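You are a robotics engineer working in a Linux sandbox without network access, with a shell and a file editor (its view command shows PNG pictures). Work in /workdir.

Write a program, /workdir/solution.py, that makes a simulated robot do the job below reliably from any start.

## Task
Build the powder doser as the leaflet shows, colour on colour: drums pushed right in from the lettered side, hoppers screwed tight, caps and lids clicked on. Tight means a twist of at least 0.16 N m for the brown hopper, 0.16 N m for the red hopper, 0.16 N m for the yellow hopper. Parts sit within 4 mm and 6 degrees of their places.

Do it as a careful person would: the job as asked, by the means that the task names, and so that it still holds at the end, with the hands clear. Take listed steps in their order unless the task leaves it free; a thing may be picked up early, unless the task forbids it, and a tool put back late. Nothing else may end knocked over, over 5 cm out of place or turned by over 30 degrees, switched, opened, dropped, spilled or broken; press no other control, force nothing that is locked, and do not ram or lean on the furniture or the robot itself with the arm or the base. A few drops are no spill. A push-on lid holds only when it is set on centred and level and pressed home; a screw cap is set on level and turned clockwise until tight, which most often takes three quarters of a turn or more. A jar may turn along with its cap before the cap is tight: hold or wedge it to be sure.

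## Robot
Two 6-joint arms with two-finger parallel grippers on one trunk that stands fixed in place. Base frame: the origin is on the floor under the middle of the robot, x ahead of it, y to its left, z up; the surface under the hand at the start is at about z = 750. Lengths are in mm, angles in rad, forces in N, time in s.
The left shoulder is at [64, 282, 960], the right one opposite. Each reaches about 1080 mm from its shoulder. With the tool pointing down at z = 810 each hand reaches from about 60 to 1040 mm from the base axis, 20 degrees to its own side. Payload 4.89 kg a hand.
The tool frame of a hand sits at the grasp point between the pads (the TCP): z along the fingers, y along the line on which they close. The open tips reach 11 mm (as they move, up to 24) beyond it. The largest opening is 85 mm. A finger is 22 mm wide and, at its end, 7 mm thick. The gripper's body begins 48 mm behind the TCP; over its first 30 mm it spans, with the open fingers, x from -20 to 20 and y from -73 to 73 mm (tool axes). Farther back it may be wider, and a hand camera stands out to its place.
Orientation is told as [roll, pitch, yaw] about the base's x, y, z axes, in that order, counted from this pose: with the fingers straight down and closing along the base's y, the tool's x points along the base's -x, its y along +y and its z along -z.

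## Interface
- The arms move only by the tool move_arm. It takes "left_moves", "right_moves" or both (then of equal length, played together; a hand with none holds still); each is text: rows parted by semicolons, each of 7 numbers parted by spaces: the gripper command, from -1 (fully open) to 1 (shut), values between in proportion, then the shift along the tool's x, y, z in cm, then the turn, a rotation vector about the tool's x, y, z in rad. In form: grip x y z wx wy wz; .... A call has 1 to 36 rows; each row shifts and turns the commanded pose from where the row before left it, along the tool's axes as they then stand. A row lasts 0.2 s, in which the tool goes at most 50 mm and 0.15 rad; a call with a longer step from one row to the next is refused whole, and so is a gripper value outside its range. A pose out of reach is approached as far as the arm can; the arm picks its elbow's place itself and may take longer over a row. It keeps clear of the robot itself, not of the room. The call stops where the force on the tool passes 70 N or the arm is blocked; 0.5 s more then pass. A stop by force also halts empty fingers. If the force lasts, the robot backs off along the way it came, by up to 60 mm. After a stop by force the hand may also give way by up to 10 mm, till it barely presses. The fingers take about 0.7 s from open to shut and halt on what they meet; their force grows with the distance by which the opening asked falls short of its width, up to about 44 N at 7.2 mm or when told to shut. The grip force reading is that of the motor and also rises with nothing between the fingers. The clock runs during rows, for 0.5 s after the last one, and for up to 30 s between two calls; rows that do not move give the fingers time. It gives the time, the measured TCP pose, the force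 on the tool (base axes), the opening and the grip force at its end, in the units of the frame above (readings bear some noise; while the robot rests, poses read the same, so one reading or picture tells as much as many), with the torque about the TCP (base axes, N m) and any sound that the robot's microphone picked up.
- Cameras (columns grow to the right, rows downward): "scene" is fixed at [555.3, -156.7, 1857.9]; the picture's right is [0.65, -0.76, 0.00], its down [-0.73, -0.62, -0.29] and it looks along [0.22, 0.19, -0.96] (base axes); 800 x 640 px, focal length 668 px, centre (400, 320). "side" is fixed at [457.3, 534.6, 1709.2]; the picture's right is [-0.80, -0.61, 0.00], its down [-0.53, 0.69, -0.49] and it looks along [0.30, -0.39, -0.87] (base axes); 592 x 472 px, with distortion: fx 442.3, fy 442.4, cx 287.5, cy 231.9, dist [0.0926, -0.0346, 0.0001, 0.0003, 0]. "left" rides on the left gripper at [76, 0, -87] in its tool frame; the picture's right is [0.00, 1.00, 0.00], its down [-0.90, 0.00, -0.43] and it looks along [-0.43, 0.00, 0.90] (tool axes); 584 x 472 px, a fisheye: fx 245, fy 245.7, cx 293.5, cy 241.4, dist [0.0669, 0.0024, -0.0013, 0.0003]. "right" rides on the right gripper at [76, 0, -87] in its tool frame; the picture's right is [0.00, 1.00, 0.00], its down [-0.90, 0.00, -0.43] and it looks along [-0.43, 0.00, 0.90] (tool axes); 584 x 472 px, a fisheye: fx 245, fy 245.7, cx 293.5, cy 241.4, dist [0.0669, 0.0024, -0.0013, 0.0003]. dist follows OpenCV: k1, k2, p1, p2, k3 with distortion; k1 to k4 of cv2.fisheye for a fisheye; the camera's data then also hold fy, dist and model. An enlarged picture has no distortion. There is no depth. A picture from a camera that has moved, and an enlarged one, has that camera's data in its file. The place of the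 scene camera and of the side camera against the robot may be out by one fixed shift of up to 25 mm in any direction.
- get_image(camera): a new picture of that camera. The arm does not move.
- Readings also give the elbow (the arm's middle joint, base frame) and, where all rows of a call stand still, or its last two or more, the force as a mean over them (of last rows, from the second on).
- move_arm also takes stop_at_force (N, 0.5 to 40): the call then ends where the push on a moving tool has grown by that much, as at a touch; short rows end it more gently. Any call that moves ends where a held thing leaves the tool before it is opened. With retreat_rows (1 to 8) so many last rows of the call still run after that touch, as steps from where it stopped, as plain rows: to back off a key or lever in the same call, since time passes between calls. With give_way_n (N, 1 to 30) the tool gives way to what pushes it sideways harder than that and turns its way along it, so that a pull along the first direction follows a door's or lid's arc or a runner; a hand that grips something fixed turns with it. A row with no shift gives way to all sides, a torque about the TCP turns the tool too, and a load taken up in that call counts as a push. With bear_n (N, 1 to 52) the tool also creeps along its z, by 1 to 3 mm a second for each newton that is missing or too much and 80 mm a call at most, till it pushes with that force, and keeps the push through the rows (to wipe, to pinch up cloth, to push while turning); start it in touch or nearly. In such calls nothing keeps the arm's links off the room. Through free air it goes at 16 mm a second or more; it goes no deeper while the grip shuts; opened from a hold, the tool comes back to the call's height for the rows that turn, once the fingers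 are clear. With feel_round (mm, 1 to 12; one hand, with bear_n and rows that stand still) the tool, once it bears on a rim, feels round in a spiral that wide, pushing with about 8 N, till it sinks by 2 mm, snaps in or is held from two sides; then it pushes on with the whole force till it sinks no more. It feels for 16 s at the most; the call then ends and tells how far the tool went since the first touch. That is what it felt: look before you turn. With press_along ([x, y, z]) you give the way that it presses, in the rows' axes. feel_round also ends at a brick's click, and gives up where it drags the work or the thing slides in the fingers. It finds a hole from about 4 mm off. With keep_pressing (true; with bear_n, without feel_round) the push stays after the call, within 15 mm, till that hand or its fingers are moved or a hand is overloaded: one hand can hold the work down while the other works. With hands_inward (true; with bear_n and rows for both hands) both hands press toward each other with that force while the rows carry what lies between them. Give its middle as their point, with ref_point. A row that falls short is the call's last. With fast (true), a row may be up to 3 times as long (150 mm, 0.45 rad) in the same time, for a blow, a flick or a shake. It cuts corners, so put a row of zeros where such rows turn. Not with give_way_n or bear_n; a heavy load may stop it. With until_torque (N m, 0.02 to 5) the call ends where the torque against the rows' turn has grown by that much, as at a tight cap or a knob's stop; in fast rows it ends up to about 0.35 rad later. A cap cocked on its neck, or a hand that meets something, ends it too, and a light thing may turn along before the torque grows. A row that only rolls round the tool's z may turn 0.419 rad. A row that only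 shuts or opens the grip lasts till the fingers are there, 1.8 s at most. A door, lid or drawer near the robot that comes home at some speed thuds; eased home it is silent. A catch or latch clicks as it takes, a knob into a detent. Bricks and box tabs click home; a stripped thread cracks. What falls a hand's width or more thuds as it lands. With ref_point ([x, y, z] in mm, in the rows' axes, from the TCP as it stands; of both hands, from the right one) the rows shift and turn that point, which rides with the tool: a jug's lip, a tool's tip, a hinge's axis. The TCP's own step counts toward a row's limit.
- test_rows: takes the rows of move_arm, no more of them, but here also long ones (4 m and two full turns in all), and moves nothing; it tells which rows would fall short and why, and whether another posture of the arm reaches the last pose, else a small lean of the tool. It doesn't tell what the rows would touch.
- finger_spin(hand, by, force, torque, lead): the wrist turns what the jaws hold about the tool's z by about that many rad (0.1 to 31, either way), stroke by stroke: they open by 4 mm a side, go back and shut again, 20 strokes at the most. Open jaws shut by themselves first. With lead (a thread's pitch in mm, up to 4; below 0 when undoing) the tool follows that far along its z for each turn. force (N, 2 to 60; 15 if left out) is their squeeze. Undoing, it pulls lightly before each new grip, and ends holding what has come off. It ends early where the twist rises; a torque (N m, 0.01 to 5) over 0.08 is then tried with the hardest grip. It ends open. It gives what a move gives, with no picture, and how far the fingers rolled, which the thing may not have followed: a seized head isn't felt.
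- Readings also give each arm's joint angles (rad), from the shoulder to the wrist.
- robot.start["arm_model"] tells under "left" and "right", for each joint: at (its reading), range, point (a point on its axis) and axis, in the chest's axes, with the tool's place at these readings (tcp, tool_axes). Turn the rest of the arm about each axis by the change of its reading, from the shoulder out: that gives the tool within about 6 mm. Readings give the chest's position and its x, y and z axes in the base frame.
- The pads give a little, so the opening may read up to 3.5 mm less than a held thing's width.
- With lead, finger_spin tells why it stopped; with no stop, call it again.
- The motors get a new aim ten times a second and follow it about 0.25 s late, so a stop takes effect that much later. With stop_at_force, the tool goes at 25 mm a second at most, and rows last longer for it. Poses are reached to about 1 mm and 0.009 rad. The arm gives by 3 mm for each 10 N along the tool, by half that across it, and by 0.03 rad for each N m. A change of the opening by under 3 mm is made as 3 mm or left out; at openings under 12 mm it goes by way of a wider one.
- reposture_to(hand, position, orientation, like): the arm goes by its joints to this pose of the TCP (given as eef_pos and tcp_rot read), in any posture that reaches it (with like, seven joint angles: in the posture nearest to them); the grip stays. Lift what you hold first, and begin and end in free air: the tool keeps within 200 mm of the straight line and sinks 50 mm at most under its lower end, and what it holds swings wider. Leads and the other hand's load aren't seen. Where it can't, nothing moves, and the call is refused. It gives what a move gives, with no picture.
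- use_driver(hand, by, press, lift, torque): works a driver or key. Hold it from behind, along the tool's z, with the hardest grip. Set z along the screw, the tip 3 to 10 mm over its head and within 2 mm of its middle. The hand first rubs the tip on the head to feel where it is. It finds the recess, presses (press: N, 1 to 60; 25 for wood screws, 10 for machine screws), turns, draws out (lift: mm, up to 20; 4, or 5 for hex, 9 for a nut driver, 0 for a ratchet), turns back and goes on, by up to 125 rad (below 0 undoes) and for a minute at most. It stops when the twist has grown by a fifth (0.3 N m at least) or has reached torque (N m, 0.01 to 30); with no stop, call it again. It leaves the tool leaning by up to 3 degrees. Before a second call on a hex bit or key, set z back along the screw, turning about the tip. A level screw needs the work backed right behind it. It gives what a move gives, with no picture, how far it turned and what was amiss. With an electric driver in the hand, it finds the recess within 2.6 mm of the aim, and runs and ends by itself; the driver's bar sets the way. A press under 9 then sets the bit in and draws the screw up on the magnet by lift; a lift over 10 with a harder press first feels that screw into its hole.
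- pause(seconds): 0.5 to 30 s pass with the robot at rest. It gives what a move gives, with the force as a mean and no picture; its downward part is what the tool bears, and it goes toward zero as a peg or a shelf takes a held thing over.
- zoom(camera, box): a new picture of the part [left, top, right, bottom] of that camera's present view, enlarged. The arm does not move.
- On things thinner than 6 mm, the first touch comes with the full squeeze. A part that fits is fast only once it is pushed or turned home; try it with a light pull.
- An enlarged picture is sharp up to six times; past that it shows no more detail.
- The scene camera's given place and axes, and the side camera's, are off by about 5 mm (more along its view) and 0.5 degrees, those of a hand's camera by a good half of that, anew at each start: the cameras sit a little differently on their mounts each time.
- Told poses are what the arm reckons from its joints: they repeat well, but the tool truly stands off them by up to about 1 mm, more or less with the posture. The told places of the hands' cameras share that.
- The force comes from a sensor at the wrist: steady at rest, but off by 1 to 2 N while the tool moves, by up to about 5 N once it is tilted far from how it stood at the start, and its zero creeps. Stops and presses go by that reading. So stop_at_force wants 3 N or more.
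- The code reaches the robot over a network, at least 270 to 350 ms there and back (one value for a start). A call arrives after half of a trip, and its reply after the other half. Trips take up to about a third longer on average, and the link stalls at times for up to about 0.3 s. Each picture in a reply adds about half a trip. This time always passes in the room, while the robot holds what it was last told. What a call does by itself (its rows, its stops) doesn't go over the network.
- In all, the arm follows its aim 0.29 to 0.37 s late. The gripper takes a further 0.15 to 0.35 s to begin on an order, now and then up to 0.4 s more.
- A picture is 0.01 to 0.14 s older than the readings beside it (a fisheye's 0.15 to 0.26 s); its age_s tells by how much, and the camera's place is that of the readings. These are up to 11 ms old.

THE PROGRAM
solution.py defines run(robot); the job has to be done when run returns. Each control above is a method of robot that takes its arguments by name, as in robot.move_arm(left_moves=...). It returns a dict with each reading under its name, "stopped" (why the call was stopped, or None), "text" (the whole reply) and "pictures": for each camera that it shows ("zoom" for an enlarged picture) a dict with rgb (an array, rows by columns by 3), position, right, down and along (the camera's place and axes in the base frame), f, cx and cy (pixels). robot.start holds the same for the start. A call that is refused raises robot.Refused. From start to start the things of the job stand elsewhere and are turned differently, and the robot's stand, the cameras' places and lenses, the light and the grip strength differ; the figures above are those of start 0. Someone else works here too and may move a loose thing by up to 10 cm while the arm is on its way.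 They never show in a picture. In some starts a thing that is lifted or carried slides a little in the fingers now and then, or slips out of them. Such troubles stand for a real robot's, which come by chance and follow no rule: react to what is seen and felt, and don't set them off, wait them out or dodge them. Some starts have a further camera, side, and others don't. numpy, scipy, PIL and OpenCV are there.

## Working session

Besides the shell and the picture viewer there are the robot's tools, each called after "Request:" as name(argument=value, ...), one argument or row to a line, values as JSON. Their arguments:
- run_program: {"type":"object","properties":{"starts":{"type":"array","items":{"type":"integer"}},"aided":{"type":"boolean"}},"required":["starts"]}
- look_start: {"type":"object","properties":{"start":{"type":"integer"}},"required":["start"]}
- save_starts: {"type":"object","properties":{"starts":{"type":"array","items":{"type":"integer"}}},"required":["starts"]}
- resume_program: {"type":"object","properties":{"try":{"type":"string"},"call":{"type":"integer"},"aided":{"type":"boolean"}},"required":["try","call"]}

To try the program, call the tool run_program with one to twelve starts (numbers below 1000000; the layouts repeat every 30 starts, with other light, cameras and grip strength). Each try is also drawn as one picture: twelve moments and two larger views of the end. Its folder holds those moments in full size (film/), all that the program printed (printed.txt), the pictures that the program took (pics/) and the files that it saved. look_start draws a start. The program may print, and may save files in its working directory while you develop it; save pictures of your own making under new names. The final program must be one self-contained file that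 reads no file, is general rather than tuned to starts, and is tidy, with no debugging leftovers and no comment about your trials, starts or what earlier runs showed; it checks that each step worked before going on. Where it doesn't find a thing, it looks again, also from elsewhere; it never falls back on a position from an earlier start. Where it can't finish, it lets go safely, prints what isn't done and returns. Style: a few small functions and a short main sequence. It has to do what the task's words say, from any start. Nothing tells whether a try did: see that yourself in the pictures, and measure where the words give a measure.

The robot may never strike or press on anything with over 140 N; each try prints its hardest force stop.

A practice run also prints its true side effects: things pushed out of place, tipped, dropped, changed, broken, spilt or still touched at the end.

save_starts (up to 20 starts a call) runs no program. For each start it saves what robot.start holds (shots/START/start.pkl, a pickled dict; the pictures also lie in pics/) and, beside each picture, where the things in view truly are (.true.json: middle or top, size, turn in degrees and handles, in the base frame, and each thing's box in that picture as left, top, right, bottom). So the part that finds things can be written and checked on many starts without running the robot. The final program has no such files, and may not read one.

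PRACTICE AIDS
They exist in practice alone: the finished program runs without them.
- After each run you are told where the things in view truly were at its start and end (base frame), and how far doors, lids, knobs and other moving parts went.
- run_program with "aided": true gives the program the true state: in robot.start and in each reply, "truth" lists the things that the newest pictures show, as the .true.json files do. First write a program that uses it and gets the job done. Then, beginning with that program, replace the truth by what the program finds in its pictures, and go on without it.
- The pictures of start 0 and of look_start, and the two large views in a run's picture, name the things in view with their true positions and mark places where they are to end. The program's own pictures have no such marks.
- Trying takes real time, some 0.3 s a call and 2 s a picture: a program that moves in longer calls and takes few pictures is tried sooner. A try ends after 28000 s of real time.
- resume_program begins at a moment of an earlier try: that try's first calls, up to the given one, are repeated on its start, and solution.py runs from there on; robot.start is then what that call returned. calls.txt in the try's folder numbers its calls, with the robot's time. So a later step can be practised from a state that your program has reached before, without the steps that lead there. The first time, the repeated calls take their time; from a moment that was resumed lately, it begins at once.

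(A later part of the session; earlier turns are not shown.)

```bash
cd /workdir; ls; ls dev dev/src runs
```

```text
dev
pics
runs
shots
solution.py
start0
dev:
base.py
dv.py
models0.py
mont.py
src

dev/src:
10_geom.py
20_solids.py
30_arm.py

runs:
002_start0
003_start0
004_start14
005_start14
006_start14
007_start14
008_start14
009_start14
010_start14
011_start14
012_start14
013_start14
014_start14
015_start14
016_start14
017_start14
018_start14
019_start14
020_start14
021_start14
```

```bash
cd /workdir; cat dev/src/10_geom.py dev/src/20_solids.py dev/src/30_arm.py
```

```text
"""Builds the powder doser.

Every part has a solid model.  The hand cameras find the parts by fitting these models to
pictures, a planner picks grasps (setting a part down on the way where it has to be turned),
and each joint is made by feel and then checked by sight.  Lengths in mm, angles in rad.
"""
from functools import cache, cached_property

import cv2
import numpy as np
from scipy import ndimage
from scipy.spatial.transform import Rotation

# ---------------------------------------------------------------- poses

X, Y, Z = np.eye(3)
DOWN = np.diag([-1.0, 1.0, -1.0])
inv = np.linalg.inv
norm = np.linalg.norm


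def pose(p=(0, 0, 0), R=None):
    T = np.eye(4)
    T[:3, 3] = p
    if R is not None:
        T[:3, :3] = R
    return T


def shift(x=0.0, y=0.0, z=0.0):
    return pose((x, y, z))


def turn(axis, angle):
    return pose(R=Rotation.from_rotvec(np.multiply(axis, angle)).as_matrix())


def apply(T, points):
    return points @ np.swapaxes(T[..., :3, :3], -1, -2) + (T[:3, 3] if T.ndim == 2 else T[..., None, :3, 3])


def unit(v):
    return v / np.maximum(norm(v, axis=-1, keepdims=True), 1e-9)


def rotvec(R):
    return Rotation.from_matrix(R[..., :3, :3]).as_rotvec()


def angle_between(a, b):
    return np.arccos(np.clip(np.sum(unit(a) * unit(b), -1), -1, 1))


def heading(v):
    return np.arctan2(v[..., 1], v[..., 0])


def grid(*axes):
    return np.stack(np.meshgrid(*axes, indexing="ij"), -1).reshape(-1, len(axes)).astype(float)


def spaced(low, high, step):
    """Midpoints of equal pieces of an interval, each at most `step` long."""
    n = max(1, int(np.ceil(abs(high - low) / step)))
    return low + (high - low) * (np.arange(n) + 0.5) / n


def around(n):
    return np.arange(n) * 2 * np.pi / n


# ---------------------------------------------------------------- solid models

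STEP = 2.0


def line(a, b):
    a, b = np.array(a, float), np.array(b, float)
    t = spaced(0, 1, STEP / norm(b - a))
    return a + t[:, None] * (b - a), np.tile(unit(b - a), (len(t), 1))


def loop(*corners):
    return [line(a, b) for a, b in zip(corners, corners[1:] + corners[:1])]


def circle(r, z, frame=np.eye(4)):
    a = spaced(0, 2 * np.pi, STEP / r)
    points = np.c_[r * np.cos(a), r * np.sin(a), np.full(len(a), z)]
    return apply(frame, points), np.c_[-np.sin(a), np.cos(a), 0 * a] @ frame[:3, :3].T


class Box:
    """A block centred on x, y; its upright edges may be rounded."""

    def __init__(self, size, z, at=(0, 0), rounded=0.0):
        self.half = np.array([size[0], size[1], z[1] - z[0]]) / 2
        self.mid = np.array([*at, (z[0] + z[1]) / 2])
        self.rounded = rounded

    def inside(self, p):
        d = np.abs(p - self.mid) - self.half
        corner = np.maximum(d[..., :2] + self.rounded, 0)
        return (d.max(-1) <= 0) & (np.sum(corner ** 2, -1) <= self.rounded ** 2)

    def curves(self):
        found = []
        for k in range(2 if self.rounded > 2 else 3):
            along = np.eye(3)[k] * (self.half[k] - self.rounded)
            for signs in grid([-1, 1], [-1, 1]):
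                middle = self.half * np.insert(signs, k, 0)
                if k == 2:
                    middle -= np.sign(middle) * 0.3 * self.rounded
                found.append(line(self.mid + middle - along, self.mid + middle + along))
        return found

    def skin(self):
        faces = []
        for k in range(3):
            axes = [[-h, h] if i == k else spaced(-h, h, 2 * STEP) for i, h in enumerate(self.half)]
            faces.append(grid(*axes) + self.mid)
        return np.vstack(faces)

    def limbs(self, eye):
        return []


class Lathe:
    """A body of revolution, from its closed (radius, height) profile."""

    def __init__(self, profile, frame=np.eye(4), smooth=()):
        self.profile, self.frame, self.smooth = np.array(profile, float), frame, smooth
        self.low = self.profile.min(0) * [0, 1] - [0, 1]
        self.section = np.zeros((np.ceil(self.profile.max(0) - self.low + 1) * 10).astype(int)[::-1], np.uint8)
        cv2.fillPoly(self.section, [np.rint((self.profile - self.low) * 10).astype(np.int32)], 1)
        sides = [(a, b) for a, b in zip(self.profile, np.roll(self.profile, -1, 0)) if a[0] + b[0] > 0]
        self.rings = np.vstack([np.c_[line(a, b)] for a, b in sides])

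    def inside(self, p):
        p = apply(inv(self.frame), p)
        rows, columns = self.section.shape
        i = np.clip(np.rint((p[..., 2] - self.low[1]) * 10), 0, rows - 1).astype(int)
        j = np.clip(np.rint(np.hypot(p[..., 0], p[..., 1]) * 10), 0, columns - 1).astype(int)
        return self.section[i, j] > 0

    def curves(self):
        return [circle(r, z, self.frame) for i, (r, z) in enumerate(self.profile) if r > 0 and i not in self.smooth]

    def skin(self):
        return np.vstack([circle(r, z, self.frame)[0][::2] for r, z in self.rings[::2, :2]])

    def limbs(self, eye):
        """The outline that the curved faces show to an eye at this point."""
        eye = apply(inv(self.frame), eye)
        r, z, dr, dz = self.rings[np.abs(self.rings[:, 3]) > 0.3].T
        cosine = (r - dr / dz * (z - eye[2])) / max(np.hypot(eye[0], eye[1]), 1e-6)
        r, z, dr, dz, cosine = (v[np.abs(cosine) < 0.97] for v in (r, z, dr, dz, cosine))
        found = []
        for side in (-1, 1):
            a = heading(eye) + side * np.arccos(cosine)
            c, s = np.cos(a), np.sin(a)
            out = np.c_[c * dz, s * dz, -dr]
            found.append((apply(self.frame, np.c_[r * c, r * s, z]),
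                          *(v @ self.frame[:3, :3].T for v in (np.c_[dr * c, dr * s, dz], out))))
        return found


def rod(r, z, at=(0, 0)):
    return Lathe([(0, z[0]), (r, z[0]), (r, z[1]), (0, z[1])], shift(*at))


class Solid:
    """Bodies with holes cut from them; knows its surface and the edges that a camera sees."""

    CELL = 0.5
    PROBES = unit(grid(*[[-1, -0.3, 0.3, 1]] * 3))

    def __init__(self, bodies, holes=(), marks=(), glass=()):
        self.bodies, self.holes, self.glass = list(bodies), list(holes), list(glass)
        shapes = self.bodies + self.holes
        skin = np.vstack([s.skin() for s in shapes])
        on, out = self.outward(skin)
        self.skin, self.skin_out = skin[on], out[on]
        curves = [c for s in shapes for c in s.curves()] + list(marks)
        points, tangents = (np.vstack(c) for c in zip(*curves))
        on, out = self.outward(points)
        self.edges = points[on], tangents[on], out[on]
        self.curve_id = np.concatenate([np.full(len(c[0]), i) for i, c in enumerate(curves)])[on]
        self.hull = np.vstack([self.skin, self.edges[0]] + [g.skin() for g in self.glass])
        self.low, self.high = self.hull.min(0) - 1, self.hull.max(0) + 1
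        self.middle, self.radius = (self.low + self.high) / 2, norm(self.high - self.low) / 2
        axes = [np.arange(a, b + self.CELL, self.CELL) for a, b in zip(self.low, self.high)]
        self.cells = np.stack([self.inside(grid([x], *axes[1:])).reshape(len(axes[1]), -1) for x in axes[0]])

    def inside(self, p):
        return np.any([b.inside(p) for b in self.bodies], 0) & ~np.any([h.inside(p) for h in self.holes], 0)

    def outward(self, points):
        """Which points lie on the surface, and the way out from each."""
        free = ~self.inside(points[:, None] + 0.6 * self.PROBES)
        return (free.mean(1) > 0.05) & (free.mean(1) < 0.97), unit(free @ self.PROBES)

    def hides(self, points, eye):
        """Whether the solid stands between each point and the eye."""
        rays = unit(eye - points)
        with np.errstate(divide="ignore", invalid="ignore"):
            ends = np.sort([(self.low - points) / rays, (self.high - points) / rays], 0)
        enter, leave = np.maximum(np.nanmax(ends[0], 1), 0), np.nanmin(ends[1], 1)
        hidden = enter < leave
        if hidden.any():
            t = enter[hidden, None] + np.arange(0, (leave - enter)[hidden].max(), 1.0)
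            path = (points[hidden] - self.low)[:, None] + t[..., None] * rays[hidden, None]
            index = np.rint(path / self.CELL).astype(int).transpose(2, 0, 1)
            hidden[hidden] = self.cells.take(np.ravel_multi_index(index, self.cells.shape, mode="clip")).any(1)
        return hidden

    def seen_edges(self, eye, every=1):
        """Points and tangents of the edges and outlines seen from the eye."""
        limbs = [limb for body in self.bodies + self.glass for limb in body.limbs(eye)]
        points, tangents, out = (np.vstack(v)[::every] for v in zip(self.edges, *limbs))
        seen = ~self.hides(points + 0.7 * out, eye)
        return points[seen], tangents[seen]

    def seen_skin(self, eye, count):
        facing = np.flatnonzero(np.sum(unit(eye - self.skin) * self.skin_out, 1) > 0.3)
        facing = facing[::max(1, len(facing) // count)]
        return self.skin[facing][~self.hides(self.skin[facing] + 0.7 * self.skin_out[facing], eye)]


# ---------------------------------------------------------------- arms

BASE = np.array([60.0, 420.0, 960.0])
UPPER_ARM, FOREARM, WRIST_ASIDE, WRIST_OUT, HAND = 425.0, 392.0, 134.0, 100.0, 242.0
WIDEST = 85.0


def tip(gap):
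    """How far the fingertips stand beyond the TCP at this opening."""
    return np.sqrt(57.5 ** 2 - (gap / 2 - 5.5) ** 2) - 32.5


def hand_boxes(gap):
    """The gripper as boxes (low corner, high corner) in the tool frame; the fingers come first."""
    y, z = gap / 2, tip(gap)
    finger = np.array([[(-11, y, z - 37.5), (11, y + 7, z)],
                       [(-7.5, y + 7, z - 38), (7.5, y + 15, z - 6.5)],
                       [(-19.5, y, -62), (19.5, y + 18, z - 37.5)],
                       [(-15, y + 18, -62), (15, y + 33, z - 42)]])
    body = [[(-20, -42, -100), (20, 42, -48)], [(-15, -73, -95), (15, 73, -58)],
            [(-56, -38, -125), (38, 38, -82)], [(38, -16, -125), (98, 16, -82)]]
    return np.vstack([finger, np.sort(finger * [1, -1, 1], 1), body])


@cache
def hand_points(gap):
    """Points along the edges and over the ends of the gripper's boxes."""
    points = []
    for i, (low, high) in enumerate(hand_boxes(gap)):
        axes = [np.linspace(a, b, int((b - a) / (5 if i in (0, 1, 4, 5) else 14)) + 2) for a, b in zip(low, high)]
        p = grid(*axes)
        points.append(p[(p[:, 2] == high[2]) | (np.sum((p == low) | (p == high), 1) >= 2)])
    return np.vstack(points)


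def aimed(yaw, lean=0.0, toward=0.0):
    """The tool pointing down, turned by `yaw`, then leant so that it points toward a heading."""
    return turn([np.sin(toward), -np.cos(toward), 0], lean) @ turn(Z, yaw) @ pose(R=DOWN)


class Posture:
    """The arm's joints for tool poses, and the strain of getting there (inf: out of reach)."""

    def __init__(self, side, tools):
        mirror = np.array([1, side, 1])
        along, across = tools[..., :3, 2] * mirror, tools[..., :3, 0] * mirror
        wrist = tools[..., :3, 3] * mirror - BASE - HAND * along
        span = np.maximum(np.hypot(wrist[..., 0], wrist[..., 1]), WRIST_ASIDE + 1)
        swing = heading(wrist) + np.arcsin(WRIST_ASIDE / span)
        out = np.stack([np.cos(swing), np.sin(swing), 0 * swing], -1)
        aside = np.cross(Z, out)
        spindle = unit(np.cross(along, aside))
        knuckle = wrist - WRIST_OUT * spindle + WRIST_ASIDE * aside
        ahead, up = np.sum(knuckle * out, -1), knuckle[..., 2]
        cosine = (ahead ** 2 + up ** 2 - UPPER_ARM ** 2 - FOREARM ** 2) / (2 * UPPER_ARM * FOREARM)
        bend = np.arccos(np.clip(cosine, -1, 1))
        lift = np.arctan2(ahead, up) - np.arctan2(FOREARM * np.sin(bend), UPPER_ARM + FOREARM * np.cos(bend))
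        elbow = UPPER_ARM * (np.sin(lift)[..., None] * out + np.cos(lift)[..., None] * Z)
        self.neutral = -spindle * mirror
        self.roll = side * np.arctan2(np.sum(np.cross(spindle, across) * along, -1), -np.sum(spindle * across, -1))
        sideways = np.abs(np.sum(along * aside, -1))
        fine = (bend > 0.22) & (bend < 2.7) & (ahead > 130) & (sideways < 0.93) & (np.abs(self.roll) < 2.95)
        strain = 3 * np.maximum(0.6 - bend, 0) + 0.04 * self.roll ** 2 + 5 * np.maximum(sideways - 0.75, 0)
        self.strain = np.where(fine, strain, np.inf)
        links = [wrist + 105 * along, wrist + 50 * along, wrist, wrist - WRIST_OUT * spindle, knuckle]
        links += [knuckle + t * (elbow - knuckle) for t in (0.2, 0.4, 0.6, 0.8, 1.0)]
        self.links = (np.stack(links, -2) + BASE) * mirror
        self.radii = np.array([42, 45, 60, 60, 62, 48, 48, 48, 48, 70])


class Arm:
    """One arm with its gripper and camera; remembers the latest readings."""

    def __init__(self, robot, name):
        self.robot, self.name, self.side = robot, name, 1 if name == "left" else -1
        self.read(robot.start)
        self.opening = WIDEST
        self.lens = robot.start["pictures"][name]
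        self.camera = Camera(inv(self.pose) @ camera_pose(self.lens))

    def read(self, reply):
        told = {key[len(self.name) + 1:]: value for key, value in reply.items() if key.startswith(self.name + "_")}
        self.pose = pose(told["eef_pos"], Rotation.from_euler("xyz", told["tcp_rot"]).as_matrix() @ DOWN)
        self.force, self.torque = np.array(told["wrist_force"]), np.array(told["wrist_torque"])
        self.gap, self.stopped, self.text = told["finger_gap"], reply["stopped"], reply["text"]

    def posture(self, tools):
        return Posture(self.side, tools)

    def play(self, steps, **options):
        """Plays steps, each a pose relative to the one before; false if the robot stopped early."""
        grip = 1 - 2 * self.opening / WIDEST
        rows = [" ".join(f"{v:.5f}" for v in (grip, *step[:3, 3] / 10, *rotvec(step))) for step in steps]
        for first in range(0, len(rows), 36):
            self.read(self.robot.move_arm(**{self.name + "_moves": ";".join(rows[first:first + 36])}, **options))
            if self.stopped:
                return False
        return True

    def between(self, a, b, fractions):
        """Poses on the straight way from a to b, with the wrist rolling within its range."""
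        t = np.asarray(fractions)[:, None]
        way = np.tile(np.eye(4), (len(t), 1, 1))
        way[:, :3, 3] = a[:3, 3] * (1 - t) + b[:3, 3] * t
        way[:, :3, 2] = along = unit(a[:3, 2] * (1 - t) + b[:3, 2] * t)
        roll = self.posture(a).roll * (1 - t) + self.posture(b).roll * t
        way[:, :3, 0] = Rotation.from_rotvec(-along * roll).apply(self.posture(way).neutral)
        way[:, :3, 1] = np.cross(along, way[:, :3, 0])
        return way

    def move(self, *goals, step=45.0, **options):
        """Goes through the goals in straight lines, by at most `step` a row, and eases to a halt."""
        way = [self.pose]
        for goal in goals:
            fine = [way[-1], *self.between(way[-1], goal, np.linspace(0, 1, 21)[1:])]
            hops = inv(fine[:-1]) @ fine[1:]
            rows = 20 * max(norm(hops[:, :3, 3], axis=1).max() / step, norm(rotvec(hops), axis=1).max() / 0.14)
            count = max(1, int(np.ceil(rows)))
            ticks = np.arange(1.0, count + 1)
            if goal is goals[-1] and rows * step > 12 and step > 6:
                ticks = np.r_[ticks[:-1], count - 0.25, count - 0.04, count]
            way += list(self.between(way[-1], goal, ticks / count))
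        return self.play(inv(way[:-1]) @ way[1:], **options)

    def settle(self, goal):
        """Goes to a nearby goal and takes up what error is left."""
        for _ in range(3):
            error = inv(self.pose) @ goal
            if norm(error[:3, 3]) < 0.35 and norm(rotvec(error)) < 0.005:
                break
            if not self.move(goal, step=15):
                break

    def jaws(self, opening):
        self.opening = float(np.clip(opening, 0, WIDEST))
        return self.play([np.eye(4)] * 2)

    def snap(self, points):
        """An enlarged picture from the hand camera that takes in these points."""
        p = apply(inv(self.pose @ self.camera.mount), points)
        slopes = np.clip(p[:, :2] / np.maximum(p[:, 2:], 1), -1.4, 1.4)
        middle, half = (slopes.max(0) + slopes.min(0)) / 2, max(np.ptp(slopes, axis=0).max() / 2, 0.2)
        rim = middle + half * np.array([(-1, -1), (-1, 1), (1, -1), (1, 1)])
        off = norm(rim, axis=1, keepdims=True)
        angle = np.arctan(off)
        bent = angle * np.polyval([*self.lens["dist"][::-1], 1], angle ** 2)
        pixels = rim / off * bent * self.lens["f"] + [self.lens["cx"], self.lens["cy"]]
        box = np.clip([*pixels.min(0), *pixels.max(0)], 0, self.lens["rgb"].shape[1::-1] * 2)
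        picture = self.robot.zoom(camera=self.name, box=[int(round(v)) for v in box])["pictures"]["zoom"]
        return View(picture, self.camera, self.gap)
```

```bash
cd /workdir; cat dev/dv.py dev/models0.py dev/base.py
```

```text
import glob,json,os,sys,time,pickle
for f in sorted(glob.glob('/workdir/dev/src/[12]0*.py')): exec(open(f).read())
def loadpic(path):
    j=json.load(open(path.replace('.png','.json')));j['rgb']=cv2.imread(path)[...,::-1].copy();return j
class V:
    def __init__(s,path,mount=np.eye(4)):
        p=loadpic(path);s.path=path
        s.C0=pose(p['position'],Rotation.from_matrix(np.c_[p['right'],p['down'],p['along']]).as_matrix());s.C=s.C0@mount;s.f=p['f'];s.c=np.array([p['cx'],p['cy']])-.5
        s.rgb=p['rgb'];s.im=cv2.GaussianBlur(s.rgb.astype(np.float32),(0,0),.9)
    def project(s,P):
        q=apply(inv(s.C),P);return s.f*q[...,:2]/q[...,2:]+s.c
def measure(v,P,Tn,w):
    uv=v.project(P);t=unit(v.project(P+.1*Tn)-uv);n=t[:,::-1]*[1,-1]
    s=np.arange(-w-1,w+1.01,.5)
    pts=uv[:,None,None]+s[None,:,None,None]*n[:,None,None]+np.array([-2,0,2])[None,None,:,None]*t[:,None,None]
    m=pts.reshape(len(P),-1,2).astype(np.float32)
    I=cv2.remap(v.im,m[...,0],m[...,1],cv2.INTER_LINEAR,borderMode=cv2.BORDER_REPLICATE).reshape(len(P),len(s),3,3).mean(2)
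    g=norm(I[:,2:]-I[:,:-2],axis=-1);rel=g/(I[:,1:-1].mean(-1)+25);s=s[1:-1]
    pk=np.zeros_like(g,bool);pk[:,1:-1]=(g[:,1:-1]>g[:,:-2])&(g[:,1:-1]>=g[:,2:])
    st=rel**2/(rel**2+.04**2)
    sc=pk*st*np.exp(-.5*(s/(w*.6))**2);k=sc.argmax(1).clip(1,len(s)-2);i=np.arange(len(P))
    a,b,c=g[i,k-1],g[i,k],g[i,k+1]
    off=s[k]+.25*np.clip((a-c)/np.minimum(a-2*b+c,-1e-6),-2,2)
    H,W=v.im.shape[:2]
    ok=(uv>3).all(1)&(uv[:,0]<W-4)&(uv[:,1]<H-4)
    return uv,n,off,st[i,k]*pk[i,k]*ok
def dpose(T,d): return T@pose(d[:3],Rotation.from_rotvec(d[3:]/30).as_matrix())
def fit(M,T,views,ws=(3,2,1.2,.8,.5,.5),damp=np.ones(6)*.02):
    for wmm in ws:
      for it in range(2):
        A=[];b=[]
        for v in views:
            p,t=M.seen_edges(apply(inv(T),v.C[:3,3]));P=apply(T,p)
            px=v.f/norm(apply(T,M.middle)-v.C[:3,3]);w=max(2,np.ceil(wmm*px))
            uv,n,off,st=measure(v,P,t@T[:3,:3].T,w)
            J=np.stack([np.sum((v.project(apply(dpose(T,e*.01),p))-uv)*n,1)/.01 for e in np.eye(6)],1)
            wt=np.sqrt(st/(1+(off/(w*.4))**2))/px
            A.append(J*wt[:,None]);b.append(off*wt)
        A=np.vstack(A);b=np.concatenate(b)
        T=dpose(T,np.linalg.solve(A.T@A+np.diag(damp*50),A.T@b))
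    return T
def overlay(items,views,out='/tmp/m.png',cols=3,scale=1,crop=None):
    ims=[]
    for v in views:
        g=v.rgb.astype(np.float32);g=np.clip(g/np.percentile(g,90,axis=(0,1))*210,0,255).astype(np.uint8)
        im=cv2.resize(g,None,fx=scale,fy=scale,interpolation=cv2.INTER_CUBIC)
        for M,T in items:
            p,t=M.seen_edges(apply(inv(T),v.C[:3,3]))
            for u in (v.project(apply(T,p))+.5)*scale-.5:
                if np.abs(u).max()<5000: cv2.circle(im,tuple(np.rint(u*8).astype(int)),6,(0,255,0),-1,cv2.LINE_AA,3)
        if crop: h=im.shape[0];c=int(h*crop);im=im[c:h-c,c:h-c]
        ims.append(im)
    while len(ims)%cols: ims.append(ims[0]*0)
    cv2.imwrite(out,np.vstack([np.hstack(ims[i:i+cols]) for i in range(0,len(ims),cols)])[...,::-1])
def curve_report(M,T,views,wmm=1.0):
    """per curve: best offset (radial/z for circles, two axes for lines)"""
    p0,t0,o0=M.edges
    for cid in np.unique(M.curve_id):
        m=M.curve_id==cid;p,t,o=p0[m],t0[m],o0[m]
        straight=np.abs(t@t[0]).min()>.999
        if straight:
            k=np.abs(t[0]).argmax();dirs=[np.tile(np.eye(3)[j],(len(p),1)) for j in range(3) if j!=k];lab='line %s at %s'%('xyz'[k],np.round(p.mean(0),1))
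        else:
            ax=unit(np.cross(t[0],t[len(t)//4]));rad=np.cross(t,ax);ax=ax*np.sign(ax[np.abs(ax).argmax()])
            c=np.linalg.lstsq(np.r_[t,[ax]],np.r_[np.sum(t*p,1),p[0]@ax],rcond=None)[0]
            dirs=[rad,np.tile(ax,(len(p),1))];lab='circ r=%.1f at %s'%(norm(p[0]-c),np.round(c,1))
        d=np.zeros(2);cnt=0
        for w_ in (wmm,wmm,wmm*.6,wmm*.4):
            A=[];b=[];S=[]
            for v in views:
                seen=~M.hides(p+.7*o,apply(inv(T),v.C[:3,3]))
                if seen.sum()<3: continue
                q=(p+d[0]*dirs[0]+d[1]*dirs[1])[seen];px=v.f/norm(apply(T,M.middle)-v.C[:3,3]);w=max(2,np.ceil(w_*px))
                uv,n,off,st=measure(v,apply(T,q),t[seen]@T[:3,:3].T,w)
                J=np.stack([np.sum((v.project(apply(T,q+.01*D[seen]))-uv)*n,1)/.01 for D in dirs],1)
                wt=np.sqrt(st/(1+(off/(w*.4))**2))/px;A.append(J*wt[:,None]);b.append(off*wt);S.append(st)
            if not A: break
            A=np.vstack(A);b=np.concatenate(b);H=A.T@A+np.eye(2)*.05;d=d+np.linalg.solve(H,A.T@b);cnt=len(b)
        if cnt and np.concatenate(S).mean()>.15: print('  %-40s d=%s sd=%s n=%d st=%.2f'%(lab,np.round(d,2),np.round(.2*np.sqrt(np.diag(inv(H))),2),cnt,np.concatenate(S).mean()))
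def bundle(items,mount,ws=(3,2,1.2,.8,.5,.5,.3)):
    """items: [M,T,views]; one camera mount for all"""
    n=len(items)
    for wmm in ws:
      for it in range(2):
        A=[];b=[]
        for k,(M,T,views) in enumerate(items):
          for v in views:
            v.C=v.C0@mount
            p,t=M.seen_edges(apply(inv(T),v.C[:3,3]));P=apply(T,p)
            px=v.f/norm(apply(T,M.middle)-v.C[:3,3]);w=max(2,np.ceil(wmm*px))
            uv,nn,off,st=measure(v,P,t@T[:3,:3].T,w)
            J=np.zeros((len(p),6*n+6))
            for j,e in enumerate(np.eye(6)):
                J[:,6*k+j]=np.sum((v.project(apply(dpose(T,e*.01),p))-uv)*nn,1)/.01
            for j,e in enumerate(np.eye(6)):
                v.C=v.C0@dpose(mount,e*.01);J[:,6*n+j]=np.sum((v.project(P)-uv)*nn,1)/.01
            v.C=v.C0@mount
            wt=np.sqrt(st/(1+(off/(w*.4))**2)*min(1,300/len(p)))/px
            A.append(J*wt[:,None]);b.append(off*wt)
        A=np.vstack(A);b=np.concatenate(b);d=np.linalg.solve(A.T@A+np.eye(6*n+6)*.5,A.T@b)
        for k in range(n): items[k][1]=dpose(items[k][1],d[6*k:6*k+6])
        mount=dpose(mount,d[-6:])
      print(wmm,'rms',np.sqrt(np.mean(b**2)).round(3),'mount',mount[:3,3].round(2),rotvec(mount).round(4))
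    for M,T,views in items:
        for v in views: v.C=v.C0@mount
    return mount
def show(T): return '%s %s'%(T[:3,3].round(2),np.degrees(Rotation.from_matrix(T[:3,:3]).as_euler('xyz')).round(2))
np.set_printoptions(suppress=True,linewidth=160)
class VF(V):
    def __init__(s,path,mount=np.eye(4)):
        super().__init__(path,mount);j=loadpic(path);s.k=j['dist'];s.ff=np.array([j['f'],j['fy']])
    def project(s,P):
        q=apply(inv(s.C),P);h=np.hypot(q[...,0],q[...,1]);th=np.arctan2(h,q[...,2]);k=s.k
        r=th*(1+k[0]*th**2+k[1]*th**4+k[2]*th**6+k[3]*th**8)/np.maximum(h,1e-9)
        return s.ff*q[...,:2]*r[...,None]+s.c
def plinth_model():
    return Solid([Box((110,330),(0,16),rounded=10)],[rod(23.4,(6,16),(0,y)) for y in (-85,0,85)]+[Box((36.8,16.8),(4,16),(0,y)) for y in (-145,145)])
def bridge_model():
    labels=[c for y in (-85,0,85) for c in loop((-25.8,y-18,16),(-15.8,y-18,16),(-15.8,y+18,16),(-25.8,y+18,16))]
    return Solid([Box((56,324),(0,16),rounded=5)],[Box((22.8,22.8),(0,16),(0,y)) for y in (-85,0,85)]+[rod(6.5,(0,16),(0,y)) for y in (-145,145)],labels)
def upright_model():
    return Solid([Box((54,16),(0,68)),Box((36,16),(-9.5,0)),Lathe([(0,68),(6,68),(6,94),(4.2,96),(0,96)])])
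def cup_model():
    return Solid([Lathe([(0,0),(20.5,0),(22.3,1.5),(22.3,12),(26.7,36),(24.5,36),(20,12),(18,3),(0,3)],smooth=(3,6))])
def housing_model():
    return Solid([Box((43.4,43.4),(0.3,33.7),rounded=1),Box((22,22),(-13,1)),Lathe([(0,33),(17,33),(17,34),(17,42.5),(15.5,44),(0,44)])],
      [Lathe([(0,44),(13.5,44),(13.5,36),(4,27),(4,20),(0,20)]),Lathe([(0,-21.7),(10.4,-21.7),(10.4,16),(0,16)],shift(z=17)@turn(Y,np.pi/2))])
def drum_model():
    F=turn(Y,np.pi/2)
    return Solid([Lathe([(0,-16),(11.5,-16),(13,-14.2),(13,0),(10,0),(10,35),(8.3,36.7),(0,36.7)],F)],[Box((12,10),(2,11),(21.8,0))],loop((15.8,-5,8.66),(27.8,-5,8.66),(27.8,5,8.66),(15.8,5,8.66))[::2])
def hopper_model():
    return Solid([Lathe([(17.5,0),(21,0),(21,12),(17.5,12)]),Lathe([(27,42),(28,42),(28,77),(27,77)])],glass=[Lathe([(20,12),(28,32),(28,42),(26,42),(26,32),(18,12)])])
def lid_model():
    return Solid([Lathe([(0,-6),(22,-6),(24,-4),(24,0),(28.8,0),(28.8,3.5),(27.5,4.8),(8.8,4.8),(8.8,18.3),(7.2,20),(0,20)])])
def cap_model():
    return Solid([Lathe([(7.3,0),(11.2,0),(11.2,14.3),(8.5,17),(0,17),(0,13),(6,13),(6,1.3)])])
import numpy as np, time, pickle
from scipy.spatial.transform import Rotation as Rot
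DOWN=np.diag([-1.,1.,-1.])
def pose(p,R=np.eye(3)):
    T=np.eye(4);T[:3,:3]=R;T[:3,3]=p;return T
def rv(v): return Rot.from_rotvec(v).as_matrix()
def tool(p,yaw=0,tilt=0,roll=0):
    return pose(p,Rot.from_euler('xyz',[roll,-tilt,yaw]).as_matrix()@DOWN)
class Arm:
    def __init__(s,robot,side):
        s.r=robot;s.side=side;s.read(robot.start if side+'_eef_pos' in robot.start else robot.pause(seconds=.5));s.grip=1 if s.rep[side+'_finger_force']>10 else 1-2*s.gap/85;s.grip=max(s.grip,-1);s.cmd=s.T.copy()
    def read(s,rep):
        s.rep=rep;k=s.side
        s.T=pose(rep[k+'_eef_pos'],Rot.from_euler('xyz',rep[k+'_tcp_rot']).as_matrix()@DOWN)
        s.F=np.array(rep[k+'_wrist_force']);s.M=np.array(rep[k+'_wrist_torque']);s.gap=rep[k+'_finger_gap'];s.q=rep[k+'_joint angles']
    def rows(s,goals,step=40,turn=0.13):
        out=[];cur=s.cmd
        for G in goals:
            d=G[:3,3]-cur[:3,3];w=Rot.from_matrix(cur[:3,:3].T@G[:3,:3]).as_rotvec()
            n=max(1,int(np.ceil(max(np.linalg.norm(d)/step,np.linalg.norm(w)/turn))))
            R=cur[:3,:3]
            for i in range(n):
                out.append([s.grip,*(R.T@d/n/10),*(w/n)]);R=R@rv(w/n)
            cur=G
        return out
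    def send(s,rows,**kw):
        for i in range(0,len(rows),36):
            t=time.time()
            rep=s.r.move_arm(**{s.side+'_moves':';'.join(' '.join(f'{v:.5f}' for v in r) for r in rows[i:i+36])},**kw)
            s.read(rep)
            if kw or rep['stopped'] or s.loud: s.tell(kw)
            if rep['stopped']: break
        return rep
    loud=False
    def tell(s,kw=''):
        rep=s.rep;print(s.side[0],kw,s.T[:3,3],rep[s.side+'_tcp_rot'],'F',s.F,'M',s.M,'gap',s.gap,rep[s.side+'_finger_force'],(rep['stopped'] or '')[:90]);sound(rep)
    def go(s,*goals,step=40,turn=0.13,**kw):
        rep=s.send(s.rows(goals,step,turn),**kw)
        s.cmd=s.T.copy() if rep['stopped'] else goals[-1].copy()
        return rep
    def jaw(s,mm,n=1):
        s.grip=float(np.clip(1-2*mm/85,-1,1))
        return s.send([[s.grip,0,0,0,0,0,0]]*n)
def campose(p): return pose(p['position'],np.c_[p['right'],p['down'],p['along']])
def fisheye(pic,P):
    th=np.arctan2(np.hypot(P[...,0],P[...,1]),P[...,2]);k=pic['dist']
    r=th*(1+k[0]*th**2+k[1]*th**4+k[2]*th**6+k[3]*th**8)/np.maximum(np.hypot(P[...,0],P[...,1]),1e-9)
    return np.stack([pic['cx']+pic['f']*r*P[...,0],pic['cy']+pic['fy']*r*P[...,1]],-1)
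def zoom_on(arm,p,size):
    pic=dict(f=245,fy=245.7,cx=293.5,cy=241.4,dist=[0.0669,0.0024,-0.0013,0.0003])
    C=arm.T@pose([76,0,-87],np.array([[0,1,0],[-.903,0,-.43],[-.43,0,.903]]).T)
    P=C[:3,:3].T@(np.array(p)-C[:3,3]);u,v=fisheye(pic,P);h=245*size/np.linalg.norm(P)
    box=[int(max(u-h*1.24,0)),int(max(v-h,0)),int(min(u+h*1.24,584)),int(min(v+h,472))]
    z=arm.r.zoom(camera=arm.side,box=box)['pictures']['zoom']
    return z
def view_pose(p,dist,yaw,tilt,off=.35):
    T=tool([0,0,0],yaw,tilt)
    ray=np.array([-np.sin(off),0,np.cos(off)])
    T[:3,3]=np.array(p)-T[:3,:3]@(np.array([77,0,-87])+ray*dist)
    return T
def tip(g): return np.sqrt(57.5**2-(g/2-5.5)**2)-33
d=np.radians
def note(*a): print('##',*a)
def up(T,h): T=T.copy();T[2,3]+=h;return T
def at_z(T,z): T=T.copy();T[2,3]=z;return T
def take(A,p,yaw,g0,w,high=960):
    G=tool([p[0],p[1],p[2]+tip(w)],yaw);A.grip=1-2*g0/85
    A.go(at_z(A.cmd,max(high,A.cmd[2,3])),at_z(G,high),up(G,15));A.go(G,step=8);A.jaw(0,2);A.go(at_z(G,high),step=30);return G
def sound(rep):
    t=[l for l in rep['text'].split('\n') if not l.startswith(('left_','right_','chest','time_s','stopped in row')) and 'joints allow' not in l]
    if t: print('   TEXT',t)
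def truth(rep,*names):
    for t in rep.get('truth',[]):
        if any(n in t['name'] for n in names): print('   TRUE',t['name'],t['centre'],t['yaw'],t['tilt'])
def peek(robot,*names):
    truth(robot.get_image(camera='scene'),*names)
def where(A,name,near):
    t=[t for t in A.r.get_image(camera=A.side)['truth'] if name in t['name']]
    return min(t,key=lambda t:np.linalg.norm(np.array(t['centre'][:2])-near[:2]))
def take2(A,name,p,yaw,g0,w,high=1000,follow=True):
    G=tool([p[0],p[1],p[2]+tip(w)],yaw);A.grip=1-2*g0/85
    A.go(at_z(A.cmd,max(high,A.cmd[2,3])),at_z(G,high),up(G,50))
    t=where(A,name,np.array(p));print('   found',t['centre'],t['yaw'])
    if follow: yaw+=(d(t['yaw'])-yaw+np.pi/4)%(np.pi/2)-np.pi/4
    G=tool([*t['centre'][:2],p[2]+tip(w)],yaw);A.go(up(G,45))
    A.go(G,step=5,stop_at_force=6);A.jaw(0,2);A.go(at_z(G,high),step=30);A.tell('lifted');return G
```

View /workdir/start0/pics/000_scene.png

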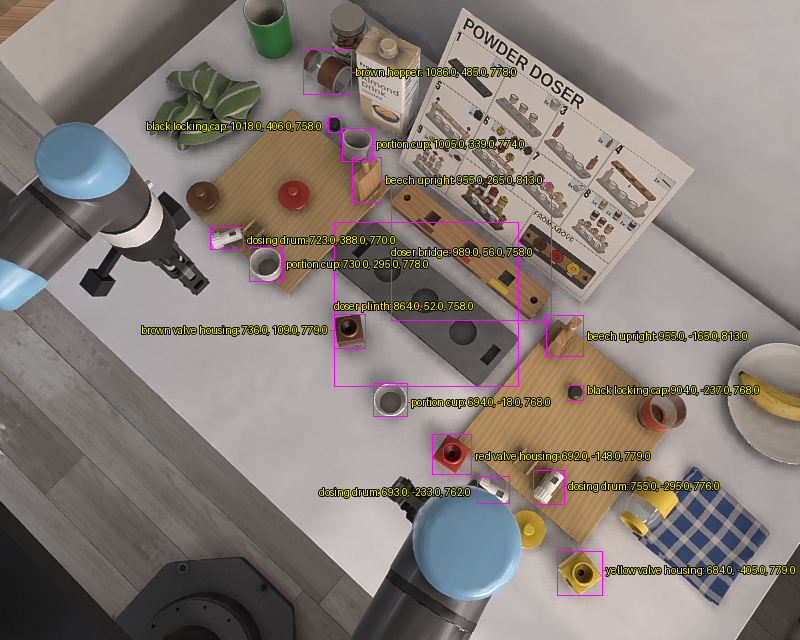

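```bash
cd /workdir; ls shots/14 shots/14/pics; python3 -c "
import json
for t in json.load(open('shots/14/pics/000_scene.true.json')): print(t)
" 2>&1 | cut -c1-260 | head -30; cat shots/14/pics/000_left.json | head -c 900
```

```text
shots/14:
pics
start.pkl

shots/14/pics:
000_left.json
000_left.png
000_left.true.json
000_right.json
000_right.png
000_right.true.json
000_scene.json
000_scene.png
000_scene.true.json
000_side.json
000_side.png
000_side.true.json
time_s
things
{"position": [553.5, 317.7, 1172.4], "right": [-0.0004, 1.0, -0.0012], "down": [0.9034, 0.0008, 0.4288], "along": [0.4288, -0.0009, -0.9034], "f": 245.0, "cx": 293.5, "cy": 241.4, "fy": 245.7, "dist": [0.0669, 0.0024, -0.0013, 0.0003], "model": "fisheye", "age_s": 0.256}
```

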